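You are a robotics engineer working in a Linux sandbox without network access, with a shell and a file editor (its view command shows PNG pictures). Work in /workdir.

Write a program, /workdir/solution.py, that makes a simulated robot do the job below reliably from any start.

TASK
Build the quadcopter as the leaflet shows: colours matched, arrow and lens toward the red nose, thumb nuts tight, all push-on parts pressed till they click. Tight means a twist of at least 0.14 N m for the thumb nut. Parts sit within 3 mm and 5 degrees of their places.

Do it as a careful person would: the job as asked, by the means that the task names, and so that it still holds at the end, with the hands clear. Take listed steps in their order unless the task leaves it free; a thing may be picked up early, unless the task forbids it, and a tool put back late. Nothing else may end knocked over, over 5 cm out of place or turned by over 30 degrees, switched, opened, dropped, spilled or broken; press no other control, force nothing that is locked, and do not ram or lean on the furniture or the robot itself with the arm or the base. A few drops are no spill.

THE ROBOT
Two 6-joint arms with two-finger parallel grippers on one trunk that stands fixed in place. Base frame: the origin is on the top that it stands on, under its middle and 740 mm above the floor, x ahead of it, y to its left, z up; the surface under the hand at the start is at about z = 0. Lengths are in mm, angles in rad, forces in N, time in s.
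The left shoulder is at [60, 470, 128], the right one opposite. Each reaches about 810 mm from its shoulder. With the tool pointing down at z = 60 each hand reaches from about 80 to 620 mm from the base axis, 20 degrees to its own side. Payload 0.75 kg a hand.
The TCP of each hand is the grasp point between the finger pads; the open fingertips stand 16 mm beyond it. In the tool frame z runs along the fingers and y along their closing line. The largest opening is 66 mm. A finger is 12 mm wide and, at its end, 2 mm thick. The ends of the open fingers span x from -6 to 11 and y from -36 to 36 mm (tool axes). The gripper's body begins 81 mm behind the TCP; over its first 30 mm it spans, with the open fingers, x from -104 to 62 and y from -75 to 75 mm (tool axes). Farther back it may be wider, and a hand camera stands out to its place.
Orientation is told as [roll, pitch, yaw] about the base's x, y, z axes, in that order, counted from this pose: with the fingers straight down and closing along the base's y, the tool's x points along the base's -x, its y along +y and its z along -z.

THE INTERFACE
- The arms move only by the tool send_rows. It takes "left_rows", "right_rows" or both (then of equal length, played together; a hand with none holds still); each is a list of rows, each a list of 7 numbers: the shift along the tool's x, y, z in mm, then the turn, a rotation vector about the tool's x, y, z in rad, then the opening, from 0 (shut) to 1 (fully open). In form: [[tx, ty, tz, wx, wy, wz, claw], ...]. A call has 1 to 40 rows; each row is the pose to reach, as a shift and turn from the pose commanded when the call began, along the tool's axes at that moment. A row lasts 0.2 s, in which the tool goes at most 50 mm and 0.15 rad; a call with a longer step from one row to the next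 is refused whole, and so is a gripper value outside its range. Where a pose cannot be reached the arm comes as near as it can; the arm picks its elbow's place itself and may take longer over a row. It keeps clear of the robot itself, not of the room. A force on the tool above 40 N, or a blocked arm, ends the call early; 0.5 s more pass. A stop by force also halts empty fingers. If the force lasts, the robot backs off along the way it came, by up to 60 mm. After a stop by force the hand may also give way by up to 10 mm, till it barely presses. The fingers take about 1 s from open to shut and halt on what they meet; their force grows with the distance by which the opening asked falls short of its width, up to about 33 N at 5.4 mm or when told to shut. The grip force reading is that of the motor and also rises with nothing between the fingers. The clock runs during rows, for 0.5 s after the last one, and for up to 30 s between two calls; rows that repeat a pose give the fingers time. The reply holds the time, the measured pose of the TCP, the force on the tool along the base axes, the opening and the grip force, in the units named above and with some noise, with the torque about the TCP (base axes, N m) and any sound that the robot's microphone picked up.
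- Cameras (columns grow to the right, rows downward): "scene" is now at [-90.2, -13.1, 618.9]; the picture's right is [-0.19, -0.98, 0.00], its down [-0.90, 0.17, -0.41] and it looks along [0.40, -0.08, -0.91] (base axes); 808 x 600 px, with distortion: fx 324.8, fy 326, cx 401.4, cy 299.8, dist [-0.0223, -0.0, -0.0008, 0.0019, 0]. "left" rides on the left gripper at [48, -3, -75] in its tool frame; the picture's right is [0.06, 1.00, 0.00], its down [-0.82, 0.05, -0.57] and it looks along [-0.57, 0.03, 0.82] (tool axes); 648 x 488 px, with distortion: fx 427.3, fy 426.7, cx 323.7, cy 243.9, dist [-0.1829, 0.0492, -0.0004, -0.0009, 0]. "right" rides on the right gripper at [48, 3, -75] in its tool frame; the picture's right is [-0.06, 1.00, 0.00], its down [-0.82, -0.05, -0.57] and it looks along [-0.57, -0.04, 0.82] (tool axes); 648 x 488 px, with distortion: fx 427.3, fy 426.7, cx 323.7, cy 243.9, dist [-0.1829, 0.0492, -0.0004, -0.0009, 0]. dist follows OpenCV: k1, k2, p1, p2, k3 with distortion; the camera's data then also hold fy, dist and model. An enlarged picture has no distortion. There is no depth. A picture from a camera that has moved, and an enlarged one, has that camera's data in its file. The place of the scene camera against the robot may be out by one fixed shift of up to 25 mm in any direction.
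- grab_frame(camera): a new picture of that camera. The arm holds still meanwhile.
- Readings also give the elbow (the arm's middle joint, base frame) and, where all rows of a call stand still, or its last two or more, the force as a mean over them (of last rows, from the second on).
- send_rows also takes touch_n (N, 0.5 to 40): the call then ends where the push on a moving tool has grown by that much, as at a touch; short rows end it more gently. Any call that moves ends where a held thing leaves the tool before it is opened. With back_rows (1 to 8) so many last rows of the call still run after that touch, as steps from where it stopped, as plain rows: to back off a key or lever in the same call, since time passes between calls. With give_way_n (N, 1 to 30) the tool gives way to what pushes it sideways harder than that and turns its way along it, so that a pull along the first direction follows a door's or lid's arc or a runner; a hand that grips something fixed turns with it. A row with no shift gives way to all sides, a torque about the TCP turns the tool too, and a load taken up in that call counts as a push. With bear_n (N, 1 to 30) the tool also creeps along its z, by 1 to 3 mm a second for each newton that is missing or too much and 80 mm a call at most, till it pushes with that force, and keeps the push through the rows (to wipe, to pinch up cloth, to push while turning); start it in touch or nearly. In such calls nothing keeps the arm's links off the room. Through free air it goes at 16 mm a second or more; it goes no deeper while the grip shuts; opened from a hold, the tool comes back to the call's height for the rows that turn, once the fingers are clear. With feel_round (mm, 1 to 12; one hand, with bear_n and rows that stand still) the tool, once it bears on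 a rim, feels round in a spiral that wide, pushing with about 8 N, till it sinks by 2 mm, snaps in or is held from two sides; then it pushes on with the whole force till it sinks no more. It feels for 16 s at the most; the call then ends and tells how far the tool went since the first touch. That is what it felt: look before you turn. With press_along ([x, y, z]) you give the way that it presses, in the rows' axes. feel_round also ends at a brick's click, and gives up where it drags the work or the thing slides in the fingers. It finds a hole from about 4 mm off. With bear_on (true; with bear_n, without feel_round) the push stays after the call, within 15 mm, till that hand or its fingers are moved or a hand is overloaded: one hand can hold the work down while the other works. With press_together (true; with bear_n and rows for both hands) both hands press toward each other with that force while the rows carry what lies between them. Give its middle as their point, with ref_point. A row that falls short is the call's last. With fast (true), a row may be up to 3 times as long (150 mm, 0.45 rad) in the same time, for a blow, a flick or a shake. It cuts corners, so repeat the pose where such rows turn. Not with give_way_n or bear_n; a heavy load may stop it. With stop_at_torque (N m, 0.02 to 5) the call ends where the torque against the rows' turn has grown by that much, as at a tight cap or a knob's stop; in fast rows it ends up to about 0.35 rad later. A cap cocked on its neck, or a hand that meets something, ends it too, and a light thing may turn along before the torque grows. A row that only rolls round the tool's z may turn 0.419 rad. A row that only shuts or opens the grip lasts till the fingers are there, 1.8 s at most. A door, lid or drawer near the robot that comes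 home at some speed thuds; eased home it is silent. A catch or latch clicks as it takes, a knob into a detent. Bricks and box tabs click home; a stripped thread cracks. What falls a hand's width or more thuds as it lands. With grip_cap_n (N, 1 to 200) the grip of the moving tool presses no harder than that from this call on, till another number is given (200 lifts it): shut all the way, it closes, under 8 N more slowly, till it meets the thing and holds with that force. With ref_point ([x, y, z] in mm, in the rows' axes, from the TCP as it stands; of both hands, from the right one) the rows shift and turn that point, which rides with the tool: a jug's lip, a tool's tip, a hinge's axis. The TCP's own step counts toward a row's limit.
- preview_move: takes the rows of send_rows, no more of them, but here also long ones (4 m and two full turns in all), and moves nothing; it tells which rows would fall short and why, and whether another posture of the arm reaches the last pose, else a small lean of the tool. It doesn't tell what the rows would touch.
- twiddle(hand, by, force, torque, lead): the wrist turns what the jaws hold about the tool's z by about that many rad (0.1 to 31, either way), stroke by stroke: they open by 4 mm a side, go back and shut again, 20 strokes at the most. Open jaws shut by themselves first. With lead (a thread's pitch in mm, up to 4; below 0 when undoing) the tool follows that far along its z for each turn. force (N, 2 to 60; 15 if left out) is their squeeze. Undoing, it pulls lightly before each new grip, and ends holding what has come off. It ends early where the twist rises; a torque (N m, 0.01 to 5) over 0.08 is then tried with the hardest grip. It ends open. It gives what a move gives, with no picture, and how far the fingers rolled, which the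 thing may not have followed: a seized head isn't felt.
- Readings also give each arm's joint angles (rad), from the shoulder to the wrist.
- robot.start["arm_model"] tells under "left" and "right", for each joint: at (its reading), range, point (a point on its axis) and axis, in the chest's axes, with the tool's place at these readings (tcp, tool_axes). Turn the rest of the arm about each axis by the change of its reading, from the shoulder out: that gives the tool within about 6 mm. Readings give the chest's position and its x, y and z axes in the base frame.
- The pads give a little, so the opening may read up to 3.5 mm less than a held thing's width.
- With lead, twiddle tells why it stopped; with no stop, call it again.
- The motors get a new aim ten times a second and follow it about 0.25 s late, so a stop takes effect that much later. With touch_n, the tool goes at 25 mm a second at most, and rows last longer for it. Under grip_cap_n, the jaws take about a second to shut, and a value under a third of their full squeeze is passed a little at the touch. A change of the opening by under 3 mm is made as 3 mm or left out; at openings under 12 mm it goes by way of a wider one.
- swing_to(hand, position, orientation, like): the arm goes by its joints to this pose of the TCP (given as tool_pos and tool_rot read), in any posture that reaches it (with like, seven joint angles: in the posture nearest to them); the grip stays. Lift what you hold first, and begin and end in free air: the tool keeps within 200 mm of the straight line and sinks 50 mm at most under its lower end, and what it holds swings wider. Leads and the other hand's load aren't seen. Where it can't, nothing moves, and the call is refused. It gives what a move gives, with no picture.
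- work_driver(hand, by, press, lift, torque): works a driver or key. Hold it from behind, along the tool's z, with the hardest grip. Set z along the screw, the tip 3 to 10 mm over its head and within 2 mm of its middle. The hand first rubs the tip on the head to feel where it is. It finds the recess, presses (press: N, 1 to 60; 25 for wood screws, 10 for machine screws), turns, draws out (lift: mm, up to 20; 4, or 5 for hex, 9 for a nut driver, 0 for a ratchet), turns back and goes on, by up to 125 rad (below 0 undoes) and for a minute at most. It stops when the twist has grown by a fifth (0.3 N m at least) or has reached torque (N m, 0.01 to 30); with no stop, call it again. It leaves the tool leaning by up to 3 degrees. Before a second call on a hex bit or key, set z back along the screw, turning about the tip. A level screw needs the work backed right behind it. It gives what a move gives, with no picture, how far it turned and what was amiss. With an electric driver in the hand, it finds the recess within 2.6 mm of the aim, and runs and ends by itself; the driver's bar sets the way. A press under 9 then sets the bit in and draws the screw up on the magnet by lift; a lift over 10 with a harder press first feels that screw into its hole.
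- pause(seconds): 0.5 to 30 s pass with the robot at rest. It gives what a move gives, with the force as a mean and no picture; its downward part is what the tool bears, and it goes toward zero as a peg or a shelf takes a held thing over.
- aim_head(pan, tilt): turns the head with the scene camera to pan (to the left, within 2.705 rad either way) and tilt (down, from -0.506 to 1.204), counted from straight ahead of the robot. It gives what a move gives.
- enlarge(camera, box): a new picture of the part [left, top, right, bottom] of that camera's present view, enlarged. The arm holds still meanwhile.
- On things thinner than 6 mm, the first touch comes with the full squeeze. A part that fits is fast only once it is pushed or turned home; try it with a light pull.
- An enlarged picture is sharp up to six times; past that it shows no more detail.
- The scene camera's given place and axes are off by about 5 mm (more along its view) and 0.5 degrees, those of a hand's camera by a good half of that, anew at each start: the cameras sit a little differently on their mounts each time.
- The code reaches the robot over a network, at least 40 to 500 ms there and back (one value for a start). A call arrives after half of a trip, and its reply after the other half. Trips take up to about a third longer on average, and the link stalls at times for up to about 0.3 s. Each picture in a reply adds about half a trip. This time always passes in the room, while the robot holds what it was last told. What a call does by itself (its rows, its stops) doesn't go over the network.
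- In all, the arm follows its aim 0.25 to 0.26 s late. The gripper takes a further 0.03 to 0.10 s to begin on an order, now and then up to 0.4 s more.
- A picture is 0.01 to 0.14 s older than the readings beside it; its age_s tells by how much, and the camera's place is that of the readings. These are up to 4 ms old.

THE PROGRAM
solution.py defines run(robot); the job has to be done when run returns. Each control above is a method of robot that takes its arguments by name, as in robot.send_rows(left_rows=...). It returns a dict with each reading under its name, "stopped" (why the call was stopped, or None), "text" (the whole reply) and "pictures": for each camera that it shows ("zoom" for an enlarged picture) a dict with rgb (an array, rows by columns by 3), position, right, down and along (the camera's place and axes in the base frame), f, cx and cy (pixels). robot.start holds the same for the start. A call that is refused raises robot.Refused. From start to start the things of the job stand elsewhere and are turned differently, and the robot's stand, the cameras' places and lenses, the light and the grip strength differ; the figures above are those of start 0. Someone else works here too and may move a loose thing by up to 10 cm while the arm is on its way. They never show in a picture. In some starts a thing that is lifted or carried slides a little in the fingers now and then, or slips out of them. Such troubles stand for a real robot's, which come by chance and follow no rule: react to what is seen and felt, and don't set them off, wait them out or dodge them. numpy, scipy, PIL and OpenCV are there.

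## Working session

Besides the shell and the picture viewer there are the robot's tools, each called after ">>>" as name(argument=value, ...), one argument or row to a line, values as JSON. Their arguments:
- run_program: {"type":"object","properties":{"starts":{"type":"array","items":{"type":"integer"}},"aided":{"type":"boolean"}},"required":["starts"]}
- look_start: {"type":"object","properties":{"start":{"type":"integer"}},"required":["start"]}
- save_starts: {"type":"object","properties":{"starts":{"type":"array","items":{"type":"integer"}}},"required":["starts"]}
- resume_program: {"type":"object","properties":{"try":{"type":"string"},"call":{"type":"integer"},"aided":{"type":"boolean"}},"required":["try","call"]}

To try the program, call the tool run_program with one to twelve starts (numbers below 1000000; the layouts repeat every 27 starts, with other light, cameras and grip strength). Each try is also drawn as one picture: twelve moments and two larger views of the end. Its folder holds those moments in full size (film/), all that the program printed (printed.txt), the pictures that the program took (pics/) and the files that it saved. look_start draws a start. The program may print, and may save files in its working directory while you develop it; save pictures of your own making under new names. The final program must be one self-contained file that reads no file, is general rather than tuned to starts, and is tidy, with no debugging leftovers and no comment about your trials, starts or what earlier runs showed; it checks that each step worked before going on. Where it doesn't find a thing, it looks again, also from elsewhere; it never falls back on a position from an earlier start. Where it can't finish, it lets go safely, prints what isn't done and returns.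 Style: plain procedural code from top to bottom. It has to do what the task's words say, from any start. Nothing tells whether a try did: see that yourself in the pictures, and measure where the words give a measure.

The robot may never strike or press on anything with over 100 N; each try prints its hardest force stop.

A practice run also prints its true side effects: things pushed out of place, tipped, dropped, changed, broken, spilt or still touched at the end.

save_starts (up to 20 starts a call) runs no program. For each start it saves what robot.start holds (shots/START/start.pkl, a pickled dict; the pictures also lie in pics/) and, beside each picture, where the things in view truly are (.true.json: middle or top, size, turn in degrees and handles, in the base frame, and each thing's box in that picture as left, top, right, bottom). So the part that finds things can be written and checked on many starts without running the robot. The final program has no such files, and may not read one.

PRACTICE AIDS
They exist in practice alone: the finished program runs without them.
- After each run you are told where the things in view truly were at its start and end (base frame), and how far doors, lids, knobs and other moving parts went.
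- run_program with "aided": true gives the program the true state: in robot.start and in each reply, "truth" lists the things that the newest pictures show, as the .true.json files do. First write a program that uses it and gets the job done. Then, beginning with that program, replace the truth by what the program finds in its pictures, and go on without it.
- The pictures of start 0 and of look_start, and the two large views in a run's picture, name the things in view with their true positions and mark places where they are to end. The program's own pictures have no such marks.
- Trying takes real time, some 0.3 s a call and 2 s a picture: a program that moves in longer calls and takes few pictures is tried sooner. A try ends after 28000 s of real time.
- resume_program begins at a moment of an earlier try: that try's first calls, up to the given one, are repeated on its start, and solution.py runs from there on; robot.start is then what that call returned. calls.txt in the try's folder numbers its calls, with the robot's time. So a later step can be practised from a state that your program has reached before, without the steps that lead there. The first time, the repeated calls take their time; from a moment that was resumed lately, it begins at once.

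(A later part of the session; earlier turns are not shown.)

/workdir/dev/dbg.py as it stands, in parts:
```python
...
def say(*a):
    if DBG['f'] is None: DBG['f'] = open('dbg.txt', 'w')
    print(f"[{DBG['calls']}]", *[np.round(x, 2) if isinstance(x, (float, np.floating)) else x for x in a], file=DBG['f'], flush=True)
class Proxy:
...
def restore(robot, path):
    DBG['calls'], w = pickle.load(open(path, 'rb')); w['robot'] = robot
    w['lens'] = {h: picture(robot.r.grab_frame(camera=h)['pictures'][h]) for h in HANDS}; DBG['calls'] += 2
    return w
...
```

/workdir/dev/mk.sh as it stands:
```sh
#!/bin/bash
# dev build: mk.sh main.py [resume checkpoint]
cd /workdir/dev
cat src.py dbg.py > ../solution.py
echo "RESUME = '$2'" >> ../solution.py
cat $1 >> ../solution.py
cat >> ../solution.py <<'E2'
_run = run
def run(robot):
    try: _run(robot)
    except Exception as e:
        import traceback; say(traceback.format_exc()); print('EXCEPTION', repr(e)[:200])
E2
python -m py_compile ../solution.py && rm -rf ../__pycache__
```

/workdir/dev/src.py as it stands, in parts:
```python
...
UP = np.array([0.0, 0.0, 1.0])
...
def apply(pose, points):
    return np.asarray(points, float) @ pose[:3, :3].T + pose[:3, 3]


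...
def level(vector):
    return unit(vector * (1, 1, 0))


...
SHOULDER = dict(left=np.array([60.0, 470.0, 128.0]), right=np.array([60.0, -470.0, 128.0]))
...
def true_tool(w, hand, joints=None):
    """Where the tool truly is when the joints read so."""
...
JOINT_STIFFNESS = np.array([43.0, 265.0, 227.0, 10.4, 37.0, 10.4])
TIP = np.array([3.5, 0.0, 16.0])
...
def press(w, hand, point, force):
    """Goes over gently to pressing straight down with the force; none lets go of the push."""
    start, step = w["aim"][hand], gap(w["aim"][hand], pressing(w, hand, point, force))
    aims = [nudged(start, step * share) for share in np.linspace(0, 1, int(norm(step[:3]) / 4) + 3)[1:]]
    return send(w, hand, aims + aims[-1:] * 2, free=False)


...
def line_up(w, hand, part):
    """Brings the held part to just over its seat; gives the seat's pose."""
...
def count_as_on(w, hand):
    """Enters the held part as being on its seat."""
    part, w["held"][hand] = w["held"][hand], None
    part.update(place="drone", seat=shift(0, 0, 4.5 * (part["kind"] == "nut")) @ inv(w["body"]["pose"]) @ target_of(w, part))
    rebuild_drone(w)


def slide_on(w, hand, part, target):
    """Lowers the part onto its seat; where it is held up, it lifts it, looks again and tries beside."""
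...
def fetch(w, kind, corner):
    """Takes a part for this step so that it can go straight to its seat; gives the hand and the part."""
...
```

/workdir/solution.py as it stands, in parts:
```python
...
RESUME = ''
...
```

```bash
cd /workdir/dev; ls ../runs/054_start77/ck11*; cat > x23.py <<'E'
def run(robot):
    robot = Proxy(robot); w = restore(robot, RESUME)
    hand, part = fetch(w, 'propeller', 1)
    slide_on(w, hand, part, line_up(w, hand, part)); count_as_on(w, hand)
    er = level(true_tool(w, hand)[:3, 3] - SHOULDER[hand])
    say('lean', np.degrees(np.arcsin(true_tool(w, hand)[:3, 2] @ er)))
    for k5 in (120, 70, 50, 37, 28, 400):
        JOINT_STIFFNESS[4] = k5; start = apply(true_tool(w, hand), TIP)
        for force in (9, 14, 18, 18, 18, 18, 0):
            press(w, hand, TIP, force); d = apply(true_tool(w, hand), TIP) - start; F = np.array(w['reply'][hand + '_wrist_force'])
            say('EXP', k5, force, 'radial', d @ er, 'z', d[2], 'Fr', F @ er, 'Fz', F[2], 'T', np.array(w['reply'][hand + '_ft_torque']) @ np.cross(UP, er))
E
./mk.sh x23.py /workdir/runs/054_start77/ck1173_propeller0.pkl
```

```text
../runs/054_start77/ck1127_antennaNone.pkl
../runs/054_start77/ck1173_propeller0.pkl
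```

>>> resume_program(
  try="054_start77",
  call=1173,
)

```text
start 77: the program ran to its end; ended at 1811 s after 77 calls; force stops 0; side effects: qc arm1 is still touched; qc prop3 is still touched; picture: runs/055_start77/film.png
truly, at the start (base frame, mm): drone body middle [333.0, -66.0, 15.0], turned 2.0 degrees; motor arm middle [220.0, 169.0, 19.0], turned 56.0 degrees; motor arm middle [255.0, 317.0, 19.0], turned 88.0 degrees; motor arm middle [426.0, 169.0, 19.0], turned 79.0 degrees; motor arm middle [352.0, 211.0, 19.0], turned 73.0 degrees; top deck middle [458.0, 25.0, 7.0], turned 0.0 degrees; flight controller middle [225.0, 26.0, 7.0], turned -111.0 degrees; canopy middle [427.0, -111.0, 12.0], turned 28.0 degrees; battery pack middle [271.0, -341.0, 13.0], turned 143.0 degrees; drone camera middle [531.0, -275.0, 11.0], turned -84.0 degrees; antenna middle [308.0, 74.0, 8.0], turned 109.0 degrees; propeller middle [142.0, -208.0, 9.0], turned -81.0 degrees; propeller middle [441.0, -291.0, 9.0], turned 84.0 degrees; propeller middle [361.0, -236.0, 9.0], turned 31.0 degrees; propeller middle [497.0, -413.0, 9.0], turned 67.0 degrees; thumb nut middle [275.0, -417.0, 7.0], turned -35.0 degrees
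truly, at the end (base frame, mm): drone body middle [194.0, -60.0, 15.0], turned -2.0 degrees; motor arm middle [253.0, 13.0, 22.0], turned 45.0 degrees; motor arm middle [135.0, -98.0, 22.0], turned -137.0 degrees; motor arm middle [250.0, -101.0, 22.0], turned -45.0 degrees; top deck middle [195.0, -25.0, 24.0], turned -2.0 degrees; canopy middle [195.0, -43.0, 33.0], turned 178.0 degrees; battery pack middle [196.0, 7.0, 34.0], turned 178.0 degrees; drone camera middle [193.0, -93.0, 32.0], turned -2.0 degrees; antenna middle [198.0, 42.0, 44.0], turned 87.0 degrees; propeller middle [142.0, -208.0, 9.0], turned -81.0 degrees; propeller middle [271.0, -121.0, 45.0], turned -45.0 degrees; propeller middle [274.0, 34.0, 45.0], turned 75.0 degrees; propeller middle [497.0, -413.0, 9.0], turned 67.0 degrees; thumb nut middle [229.0, -10.0, 27.0], turned -133.0 degrees; quadcopter leaflet middle [623.0, 21.0, 133.0], turned -89.0 degrees
```

```bash
cd /workdir/dev; grep -E "EXP|lean|heard" ../runs/055_start77/dbg.txt | cut -c1-120
```

```text
[1175] ===== fetch orange propeller 1 2.9 right lean 20.05 [ 359.38 -235.3     8.82]
[1208] lean 19.16
[1209] EXP 120 9 radial -0.08 z -0.11 Fr 8.54 Fz 15.3 T 0.19
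[1210] EXP 120 14 radial -0.29 z -0.15 Fr 8.62 Fz 19.4 T 0.11
[1211] EXP 120 18 radial -0.37 z -0.28 Fr 3.31 Fz 22.0 T -0.29
[1212] EXP 120 18 radial -0.51 z -0.28 Fr 4.5 Fz 22.3 T -0.27
[1213] send_rows TEXT None ['heard: snap']
[1213] EXP 120 18 radial -0.94 z -1.19 Fr 5.67 Fz 21.5 T -0.03
[1214] EXP 120 18 radial -1.07 z -1.29 Fr 6.86 Fz 23.1 T -0.01
[1215] EXP 120 0 radial -2.02 z -1.23 Fr -0.11 Fz -1.1 T -0.13
[1216] EXP 70 9 radial -0.45 z -0.08 Fr -1.4 Fz 12.0 T -0.35
[1217] EXP 70 14 radial -0.9 z -0.2 Fr 4.06 Fz 15.8 T -0.36
[1218] EXP 70 18 radial -1.54 z -0.2 Fr 2.38 Fz 20.6 T -0.36
[1219] EXP 70 18 radial -1.86 z -0.3 Fr 6.43 Fz 21.2 T -0.34
[1220] EXP 70 18 radial -2.04 z -0.3 Fr 8.96 Fz 21.8 T -0.31
[1221] EXP 70 18 radial -2.15 z -0.49 Fr 8.31 Fz 21.8 T -0.35
[1222] EXP 70 0 radial -3.16 z -0.33 Fr -4.57 Fz -1.7 T -0.31
[1223] EXP 50 9 radial -1.18 z -0.11 Fr -2.92 Fz 10.7 T -0.38
[1224] EXP 50 14 radial -1.57 z -0.21 Fr 8.69 Fz 18.5 T -0.28
[1225] EXP 50 18 radial -2.23 z -0.52 Fr 15.78 Fz 22.5 T -0.17
[1226] EXP 50 18 radial -2.58 z -0.72 Fr 14.3 Fz 23.0 T -0.33
[1227] EXP 50 18 radial -2.98 z -0.83 Fr 13.97 Fz 22.5 T -0.31
[1228] EXP 50 18 radial -3.27 z -0.93 Fr 13.31 Fz 22.4 T -0.34
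[1229] EXP 50 0 radial -4.75 z -1.26 Fr 3.03 Fz -1.0 T 0.08
[1230] EXP 37 9 radial -0.97 z 0.03 Fr -2.53 Fz 12.0 T -0.37
[1231] EXP 37 14 radial -1.92 z -0.19 Fr 8.4 Fz 16.9 T -0.41
[1232] EXP 37 18 radial -4.2 z -0.42 Fr 5.74 Fz 22.0 T -0.4
[1233] EXP 37 18 radial -6.65 z -1.11 Fr 4.91 Fz 20.6 T -0.38
[1234] EXP 37 18 radial -7.0 z -1.21 Fr 14.53 Fz 21.3 T -0.36
[1235] EXP 37 18 radial -9.47 z -1.72 Fr 2.75 Fz 20.1 T -0.4
[1236] EXP 37 0 radial -11.11 z -1.15 Fr -2.5 Fz -1.0 T 0.03
[1237] EXP 28 9 radial -1.01 z -0.51 Fr 7.86 Fz 12.5 T -0.36
[1238] EXP 28 14 radial -2.63 z -0.6 Fr 4.14 Fz 16.8 T -0.37
[1239] EXP 28 18 radial -4.38 z -0.7 Fr 13.21 Fz 20.9 T -0.41
[1240] EXP 28 18 radial -6.77 z -0.79 Fr 1.16 Fz 20.3 T -0.43
[1241] EXP 28 18 radial -9.82 z -0.79 Fr 1.89 Fz 20.2 T -0.48
[1242] EXP 28 18 radial -10.24 z -0.79 Fr 9.7 Fz 20.9 T -0.44
[1243] EXP 28 0 radial -11.89 z -0.78 Fr 3.33 Fz -0.5 T 0.18
[1244] EXP 400 9 radial 0.39 z -0.12 Fr -0.93 Fz 11.5 T -0.29
[1245] EXP 400 14 radial 0.21 z -0.14 Fr -4.46 Fz 16.0 T -0.32
[1246] EXP 400 18 radial 0.07 z -0.24 Fr 10.7 Fz 25.9 T 0.25
[1247] EXP 400 18 radial 0.07 z -0.24 Fr 3.49 Fz 24.0 T -0.04
[1248] EXP 400 18 radial -0.02 z -0.24 Fr 3.29 Fz 23.7 T -0.01
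[1249] EXP 400 18 radial -0.02 z -0.24 Fr 2.42 Fz 24.9 T -0.02
[1250] EXP 400 0 radial -0.9 z 0.04 Fr -3.74 Fz -2.6 T -0.39
```

```bash
cd /workdir/dev; wc -l src.py; cat mk.sh; cat x20.py; cat ed.py; sed -n 1,330p src.py
```

```text
2260 src.py
#!/bin/bash
# dev build: mk.sh main.py [resume checkpoint]
cd /workdir/dev
cat src.py dbg.py > ../solution.py
echo "RESUME = '$2'" >> ../solution.py
cat $1 >> ../solution.py
cat >> ../solution.py <<'E2'
_run = run
def run(robot):
    try: _run(robot)
    except Exception as e:
        import traceback; say(traceback.format_exc()); print('EXCEPTION', repr(e)[:200])
E2
python -m py_compile ../solution.py && rm -rf ../__pycache__
def run(robot):
    robot = Proxy(robot)
    if RESUME:
        w = restore(robot, RESUME)
        if 'setback' in RESUME:
            try: recover(w)
            except Setback as e: say('SETBACK in first recover', e); recover(w)
    else:
        w = new_world(robot)
    build(w)
    finish(w)
F='/workdir/dev/src.py'
def sub(a,b,n=1):
    s=open(F).read(); assert s.count(a)==n or (n==0 and a in s),(s.count(a),a); open(F,'w').write(s.replace(a,b))
def func(name,new):
    """replace a top-level function by new text"""
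    import re
    s=open(F).read(); a=s.index('\ndef '+name+'(')+1; m=re.search(r'\n\n\n(?=\S)',s[a:]); b=a+m.start() if m else len(s)
    open(F,'w').write(s[:a]+new.strip('\n')+s[b:] if new.strip() else s[:a]+s[b+3:])
def show(*names):
    import re
    s=open(F).read()
    for name in names:
        a=s.index('\ndef '+name+'(')+1; m=re.search(r'\n\n\n(?=\S)',s[a:]); print(s[a:a+m.start()] if m else s[a:]); print()
if __name__=='__main__':
    import sys; show(*sys.argv[1:])
"""Builds the quadcopter of the leaflet with two arms, guided by the hand cameras.

Poses are 4 x 4 matrices, lengths are in mm. Every part is modelled as a few convex solids whose
outlines are fitted to the pictures; the same fits teach how far the arms lie off their readings.
"""
from functools import cache
from itertools import product

import cv2
import numpy as np
from scipy.ndimage import gaussian_filter1d
from scipy.spatial import ConvexHull
from scipy.spatial.transform import Rotation

PI = np.pi
UP = np.array([0.0, 0.0, 1.0])
HANDS = ("left", "right")
inv = np.linalg.inv
norm = np.linalg.norm


# ---------------------------------------------------------------- poses

def shift(x, y=0.0, z=0.0):
    pose = np.eye(4)
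    pose[:3, 3] = x if np.ndim(x) else (x, y, z)
    return pose


def turn(x, y=0.0, z=0.0):
    pose = np.eye(4)
    pose[:3, :3] = cv2.Rodrigues(np.array(x if np.ndim(x) else (x, y, z), float))[0]
    return pose


def turn_of(pose):
    return Rotation.from_matrix(pose[:3, :3]).as_rotvec()


def apply(pose, points):
    return np.asarray(points, float) @ pose[:3, :3].T + pose[:3, 3]


def nudged(pose, step):
    """The pose shifted by step[:3] and turned about its own origin by step[3:], in base axes."""
    out = turn(step[3:]) @ pose
    out[:3, 3] = pose[:3, 3] + step[:3]
    return out


def gap(pose, goal):
    """The step that nudges pose into goal."""
    return np.r_[goal[:3, 3] - pose[:3, 3], turn_of(goal @ inv(pose))]


def yaw_of(pose):
    return np.arctan2(pose[1, 0] - pose[0, 1], pose[0, 0] + pose[1, 1])


def wrapped(angle, period=2 * PI):
    return (angle + period / 2) % period - period / 2


def unit(vectors):
    return vectors / np.maximum(norm(vectors, axis=-1, keepdims=True), 1e-9)


def level(vector):
    return unit(vector * (1, 1, 0))


# ---------------------------------------------------------------- shapes

def solid(points, colour):
    """A convex solid: its corners, face planes and edges (two ends and two face normals each)."""
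    points = np.array(points, float)
    hull = ConvexHull(points)
    planes, face = np.unique(np.round(hull.equations, 4) + 0.0, axis=0, return_inverse=True)
    edges = [np.r_[points[tri[k - 1]], points[tri[k - 2]], hull.equations[i, :3], hull.equations[j, :3]]
             for i, tri in enumerate(hull.simplices) for k, j in enumerate(hull.neighbors[i])
             if j > i and face[i] != face[j]]
    middle = (points.min(0) + points.max(0)) / 2
    return dict(points=points, planes=planes, edges=np.array(edges), colour=colour,
                middle=middle, radius=norm(points - middle, axis=1).max())


def depth_in(solids, points):
    """How deep the deepest of the points lies in the solids; negative: about how far outside."""
    return max(-(points @ s["planes"][:, :3].T + s["planes"][:, 3]).max(1).min() for s in solids)


def block(x0, x1, y0, y1, z0, z1, bevel=0.0):
    low, high = np.array([x0, y0, z0], float), np.array([x1, y1, z1], float)
    signs = np.array([(i, j, k) for i in (-1, 1) for j in (-1, 1) for k in (-1, 1)])
    return np.vstack([(low + high) / 2 + signs * ((high - low) / 2 - bevel * (1 - axis)) for axis in np.eye(3)])


def lathe(profile, x=0.0, y=0.0, sides=20):
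    angles = np.arange(sides) * 2 * PI / sides
    return np.array([(x + r * np.cos(a), y + r * np.sin(a), z) for r, z in profile for a in angles])


def drum(r, z0, z1, x=0.0, y=0.0, bevel=0.0):
    return lathe([(r - bevel, z0), (r, z0 + bevel), (r, z1 - bevel), (r - bevel, z1)], x, y)


def slab(corners, z0, z1):
    return np.array([(x, s * y, z) for x, y in corners for s in (-1, 1) for z in (z0, z1)])


# ---------------------------------------------------------------- colours

MAT_RGB = np.array([126.0, 150.0, 123.0])
# hue and its tolerance (degrees), range of saturation, range of brightness
HUES = dict(orange=(-33, 20, 0.11, 1, 25, 300), red=(-2, 15, 0.15, 1, 25, 300), yellow=(-70, 22, 0.11, 1, 40, 300),
            purple=(64, 30, 0.07, 1, 20, 300), blue=(122, 25, 0.10, 1, 20, 300), green=(-146, 25, 0.15, 1, 20, 300),
            mat=(-130, 32, 0.045, 0.16, 45, 300), black=(0, 999, -1, 0.12, -50, 78), grey=(0, 75, -1, 0.12, 60, 300),
            white=(0, 999, -1, 0.07, 150, 300))
DARK = ["black", "finger"]
# bright metal mirrors the mat but where it faces up, so its looks change on a part that lies on its side
ON_ITS_SIDE = dict(steel="top", side="top", top="steel", boss="steel", hole="vague")


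def ramp(value, width):
    return np.clip(0.5 + value / width, 0, 1)


def likeness(rgb, colour, paling=0.0):
    """How well (0 to 1) white-balanced pixels match a named colour, which may have paled by a share."""
    hue, tolerance, sat_low, sat_high, dim, bright = HUES[colour]
    total = rgb.sum(-1)
    u, v = (rgb[..., 0] - rgb[..., 1]) / (total + 30), (rgb[..., 2] - rgb[..., 1]) / (total + 30)
    sat = np.hypot(u, v)
    like = ramp(tolerance - np.abs(wrapped(np.degrees(np.arctan2(v, u)) - hue, 360)), 12)
    if colour == "grey":
        like = ramp(u + v + 0.06, 0.05)
    return (like * ramp(sat - sat_low * (1 - paling), 0.04) * ramp(sat_high - sat, 0.04)
            * ramp(total / 3 - dim, 24) * ramp(bright - total / 3, 24))


def white_balance(rgb):
    """Gains that bring the mat in a picture to its usual colour."""
    pixels = rgb[::4, ::4].reshape(-1, 3)
    red, green, blue = pixels.T
    mat = pixels[(green > 60) & (green > 1.03 * red) & (green < 1.45 * red) & (green > 1.07 * blue) & (green < 1.6 * blue)]
    return (MAT_RGB / np.median(mat, 0) if len(mat) > 200 else np.ones(3)).astype(np.float32)


# ---------------------------------------------------------------- seeing

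def picture(raw):
    """A camera picture with its lens data."""
    rgb = raw["rgb"].astype(np.float32)
    return dict(rgb=rgb, f=raw["f"], fy=raw.get("fy", raw["f"]), cx=raw["cx"], cy=raw["cy"],
                dist=np.array(raw.get("dist", np.zeros(5)), float), gain=white_balance(rgb))


def to_pixels(pic, rays):
    """Pixel positions of rays given as (x / z, y / z) in the camera's frame."""
    x, y = rays[..., 0], rays[..., 1]
    k1, k2, p1, p2, _ = pic["dist"]
    r2 = x * x + y * y
    radial = 1 + r2 * (k1 + r2 * k2)
    return np.stack([pic["cx"] + pic["f"] * (x * radial + 2 * p1 * x * y + p2 * (r2 + 2 * x * x)),
                     pic["cy"] + pic["fy"] * (y * radial + 2 * p2 * x * y + p1 * (r2 + 2 * y * y))], -1)


def to_rays(pic, pixels):
    lens = np.array([[pic["f"], 0, pic["cx"]], [0, pic["fy"], pic["cy"]], [0, 0, 1]])
    return cv2.undistortPoints(np.array(pixels, float).reshape(-1, 1, 2), lens, pic["dist"]).reshape(-1, 2)


def in_frame(pic, pixels, margin):
    rows, cols = pic["rgb"].shape[:2]
    return ((pixels > margin) & (pixels < (cols - 1 - margin, rows - 1 - margin))).all(-1)


def first_hits(things, rays):
    """Depth and running number of the first solid on each ray, and how squarely it is met.

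    The things are pairs of solids and their pose in the camera's frame.
    """
    depth, which, facing = np.full(len(rays), np.inf), np.full(len(rays), -1), np.ones(len(rays))
    rays, number = np.c_[rays, np.ones(len(rays))], 0
    square = (rays * rays).sum(1)
    for solids, pose in things:
        eye, ways = inv(pose)[:3, 3], rays @ pose[:3, :3]
        for s in solids:
            to_middle = s["middle"] - eye
            near = np.flatnonzero(to_middle @ to_middle - (ways @ to_middle) ** 2 / square < s["radius"] ** 2)
            if len(near):
                slope = ways[near] @ s["planes"][:, :3].T
                t = -(s["planes"][:, :3] @ eye + s["planes"][:, 3]) / np.where(slope == 0, 1e-12, slope)
                entries, leave = np.where(slope < 0, t, 0), np.where(slope < 0, np.inf, t).min(1)
                enter = entries.max(1)
                hit = (enter < leave) & (enter < depth[near])
                depth[near[hit]], which[near[hit]] = enter[hit], number
                facing[near[hit]] = -slope[hit, entries[hit].argmax(1)]
            number += 1
    return depth, which, facing / np.sqrt(square)


def outline(pic, solids, pose, others=(), step=5.0):
    """Visible points on the solids' outlines, about step pixels apart; poses are in the camera's frame."""
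    eye = inv(pose)[:3, 3]
    edges = np.vstack([s["edges"] for s in solids])
    owner = np.repeat(np.arange(len(solids)), [len(s["edges"]) for s in solids])
    sight = edges[:, :3] - eye
    rim = ((sight * edges[:, 6:9]).sum(1) > 0) != ((sight * edges[:, 9:]).sum(1) > 0)
    a, b = apply(pose, edges[:, :3]), apply(pose, edges[:, 3:6])
    rim &= (a[:, 2] > 8) & (b[:, 2] > 8)
    edges, owner, a, b = edges[rim], owner[rim], a[rim], b[rim]
    along = b[:, :2] / b[:, 2:] - a[:, :2] / a[:, 2:]
    length = np.minimum(norm(along, axis=1) * pic["f"], 1500)
    ends = np.cumsum(length)
    marks = np.arange(step / 2, length.sum(), step)
    i = np.searchsorted(ends, marks)
    points = edges[i, 3:6] + (edges[i, :3] - edges[i, 3:6]) * ((ends[i] - marks) / length[i])[:, None]
    seen = apply(pose, points)
    rays, owner = seen[:, :2] / seen[:, 2:], owner[i]
    normals = unit(along[i, ::-1] * (1, -1))
    centres = apply(pose, [s["points"].mean(0) for s in solids])[owner]
    outward = (normals * (seen[:, 2:] * rays - centres[:, :2] + rays * (centres[:, 2:] - seen[:, 2:]))).sum(1)
    normals *= np.sign(outward)[:, None]
    keep = in_frame(pic, to_pixels(pic, rays), 4) & (norm(rays, axis=1) < 1.3)
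    points, rays, normals, owner, depth = points[keep], rays[keep], normals[keep], owner[keep], seen[keep, 2]
    things = [(solids, pose), *others]
    colours = np.array([s["colour"] for group, _ in things for s in group] + ["mat"])
    hit_depth, hit, facing = (column.reshape(3, -1) for column in
                              first_hits(things, np.vstack([rays + normals * d / pic["f"] for d in (-0.7, 2.0, -3.5)])))
    inner, outer = colours[hit[:2]]
    keep = (hit[0] == owner) & (inner != outer) & (hit_depth[1] > depth * (1 - 8 / pic["f"]) - 1)
    keep &= (inner != "vague") & (inner != "side") & (outer != "vague") & ~(np.isin(inner, DARK) & np.isin(outer, DARK))
    return dict(points=points[keep], rays=rays[keep], normals=normals[keep], inner=inner[keep], outer=outer[keep],
                mirroring=ramp(0.33 - facing[2, keep], 0.2))


def edge_candidates(pic, rim, reach):
    """Up to four likely edges across each outline point: their offsets in pixels and their merits."""
    offsets = np.arange(-reach - 4, reach + 5)
    line = rim["rays"][:, None] + rim["normals"][:, None] * offsets[:, None] / pic["f"]
    sideways = rim["normals"][:, None, ::-1] * (1, -1) / pic["f"]
    profile = 0
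    for k in (-1.2, 0, 1.2):
        pixels = to_pixels(pic, line + k * sideways).astype(np.float32)
        profile = profile + cv2.remap(pic["rgb"], pixels, None, cv2.INTER_CUBIC, borderMode=cv2.BORDER_REPLICATE) / 3
    slope = norm(gaussian_filter1d(profile, 0.9, axis=1, order=1), axis=2)
    inner, outer = np.ones((2, *slope.shape))
    for colour in set(rim["inner"]) & set(HUES):
        rows = rim["inner"] == colour
        like = likeness(profile[rows] * pic["gain"], colour, 0.5 * rim["mirroring"][rows, None])
        inner[rows] = np.maximum(0.08 + 0.92 * like, 0.8 * rim["mirroring"][rows, None])
        outer[rows] = 1 - 0.92 * like
    for colour in set(rim["outer"]) & set(HUES):
        rows = rim["outer"] == colour
        like = likeness(profile[rows] * pic["gain"], colour)
        outer[rows] *= 0.4 + 0.6 * like
        inner[rows] *= 1 - 0.6 * like * (rim["inner"][rows, None] != "steel")
    before, here, after = slope[:, 3:-5], slope[:, 4:-4], slope[:, 5:-3]
    merit = ((here >= before) & (here > after)) * here ** 2 / (here ** 2 + 6.0 ** 2)
    merit = merit * np.maximum(inner[:, 1:-7], inner[:, 2:-6]) * np.maximum(outer[:, 7:-1], outer[:, 6:-2])
    merit *= np.sqrt(here / np.maximum(cv2.dilate(here, np.ones((1, 9))), 1e-6))
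    place = offsets[4:-4] + np.clip((after - before) / (2 * (2 * here - before - after) + 1e-6), -0.5, 0.5)
    best = np.argsort(-merit, axis=1)[:, :4]
    return np.take_along_axis(place, best, 1), np.take_along_axis(merit, best, 1)


def edge_slopes(view, pose, points, normals, focal):
    """The outline points' rays, their pixels per mm, and how a nudge of the pose moves them across their edges."""
    seen = apply(view @ pose, points)
    rays, scale = seen[:, :2] / seen[:, 2:], focal / seen[:, 2]
    pull = (np.c_[normals, -(normals * rays).sum(1)] * scale[:, None]) @ view[:3, :3]
    return rays, scale, np.c_[pull, np.cross(points @ pose[:3, :3].T, pull)]


def fit(pics, camera, solids, pose, spread, others=(), reaches=(14, 6, 3), axes=None, prior=None):
    """Moves pose till the solids' outlines lie on the pictures' edges.

    spread tells how far (mm, rad, along axes) the pose may be from prior. Returns the pose, the share of
    the outline that was found, the number of outline points and the information matrix of the pictures.
    """
    prior = pose if prior is None else prior
    basis = np.kron(np.eye(2), np.eye(3) if axes is None else axes[:3, :3])
    stiffness = basis @ np.diag(1 / np.square(spread)) @ basis.T
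    view = inv(camera)
    others = [(group, view @ place) for group, place in others]
    for reach in reaches:
        columns = []
        for pic in pics:
            rim = outline(pic, solids, view @ pose, others, 7.0 if reach > 6 else 4.0)
            if len(rim["rays"]):
                columns.append((rim["points"], rim["rays"], rim["normals"], np.full(len(rim["rays"]), pic["f"]),
                                np.isin(rim["inner"], list(HUES)), *edge_candidates(pic, rim, reach)))
        if sum(len(c[0]) for c in columns) < 8:
            return pose, 0.0, 0, np.zeros((6, 6))
        points, rays, normals, focal, coloured, places, merits = (np.concatenate(c) for c in zip(*columns))
        for width in np.geomspace(reach * 0.7, max(reach * 0.2, 0.8), 5):
            now, scale, slopes = edge_slopes(view, pose, points, normals, focal)
            misses = places - (((now - rays) * normals).sum(1) * focal)[:, None]
            weights = merits / (1 + misses ** 2 / (width ** 2 + (0.12 * scale[:, None]) ** 2)) ** 2
            best = weights.argmax(1)[:, None]
            miss, found = np.take_along_axis(misses, best, 1)[:, 0], np.take_along_axis(weights, best, 1)[:, 0]
            weight = found / (0.16 + (0.08 * scale) ** 2 + 0.1 * width ** 2) * min(1, 60 / len(points))
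            information = slopes.T * weight @ slopes
            pose = nudged(pose, np.linalg.solve(information + stiffness,
                                                slopes.T * weight @ miss + stiffness @ gap(pose, prior)))
    return pose, float(np.average(np.minimum(found * 2, 1), weights=0.2 + coloured)), len(found), information


# ---------------------------------------------------------------- the arms

SHOULDER = dict(left=np.array([60.0, 470.0, 128.0]), right=np.array([60.0, -470.0, 128.0]))
UPPER_ARM, FOREARM, WRIST_TO_TCP = np.array([59.55, 0.0, 300.0]), 300.0, 200.0
FINGERS_DOWN = np.diag([-1.0, 1.0, -1.0, 1.0])
JOINT_AXES = np.array([UP, (0, 1, 0), (0, 1, 0), UP, (0, 1, 0), UP])
JOINT_LOW = np.array([-3.05, -1.81, 0.04, -3.05, -1.83, -3.05])
JOINT_HIGH = np.array([3.05, 1.22, 3.10, 3.05, 2.19, 3.05])


def links(hand, joints):
    """The frames after each of the six joints, and then the tool's."""
    offsets = (SHOULDER[hand], (0, 0, 0), UPPER_ARM, FOREARM * UP, (0, 0, 0), (0, 0, 0))
    frames = [np.eye(4)]
    for offset, axis, angle in zip(offsets, JOINT_AXES, joints):
        frames.append(frames[-1] @ shift(offset) @ turn(axis * angle))
    return frames[1:] + [frames[-1] @ shift(0, 0, WRIST_TO_TCP)]


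def jacobian(hand, joints):
    frames = links(hand, joints)
```

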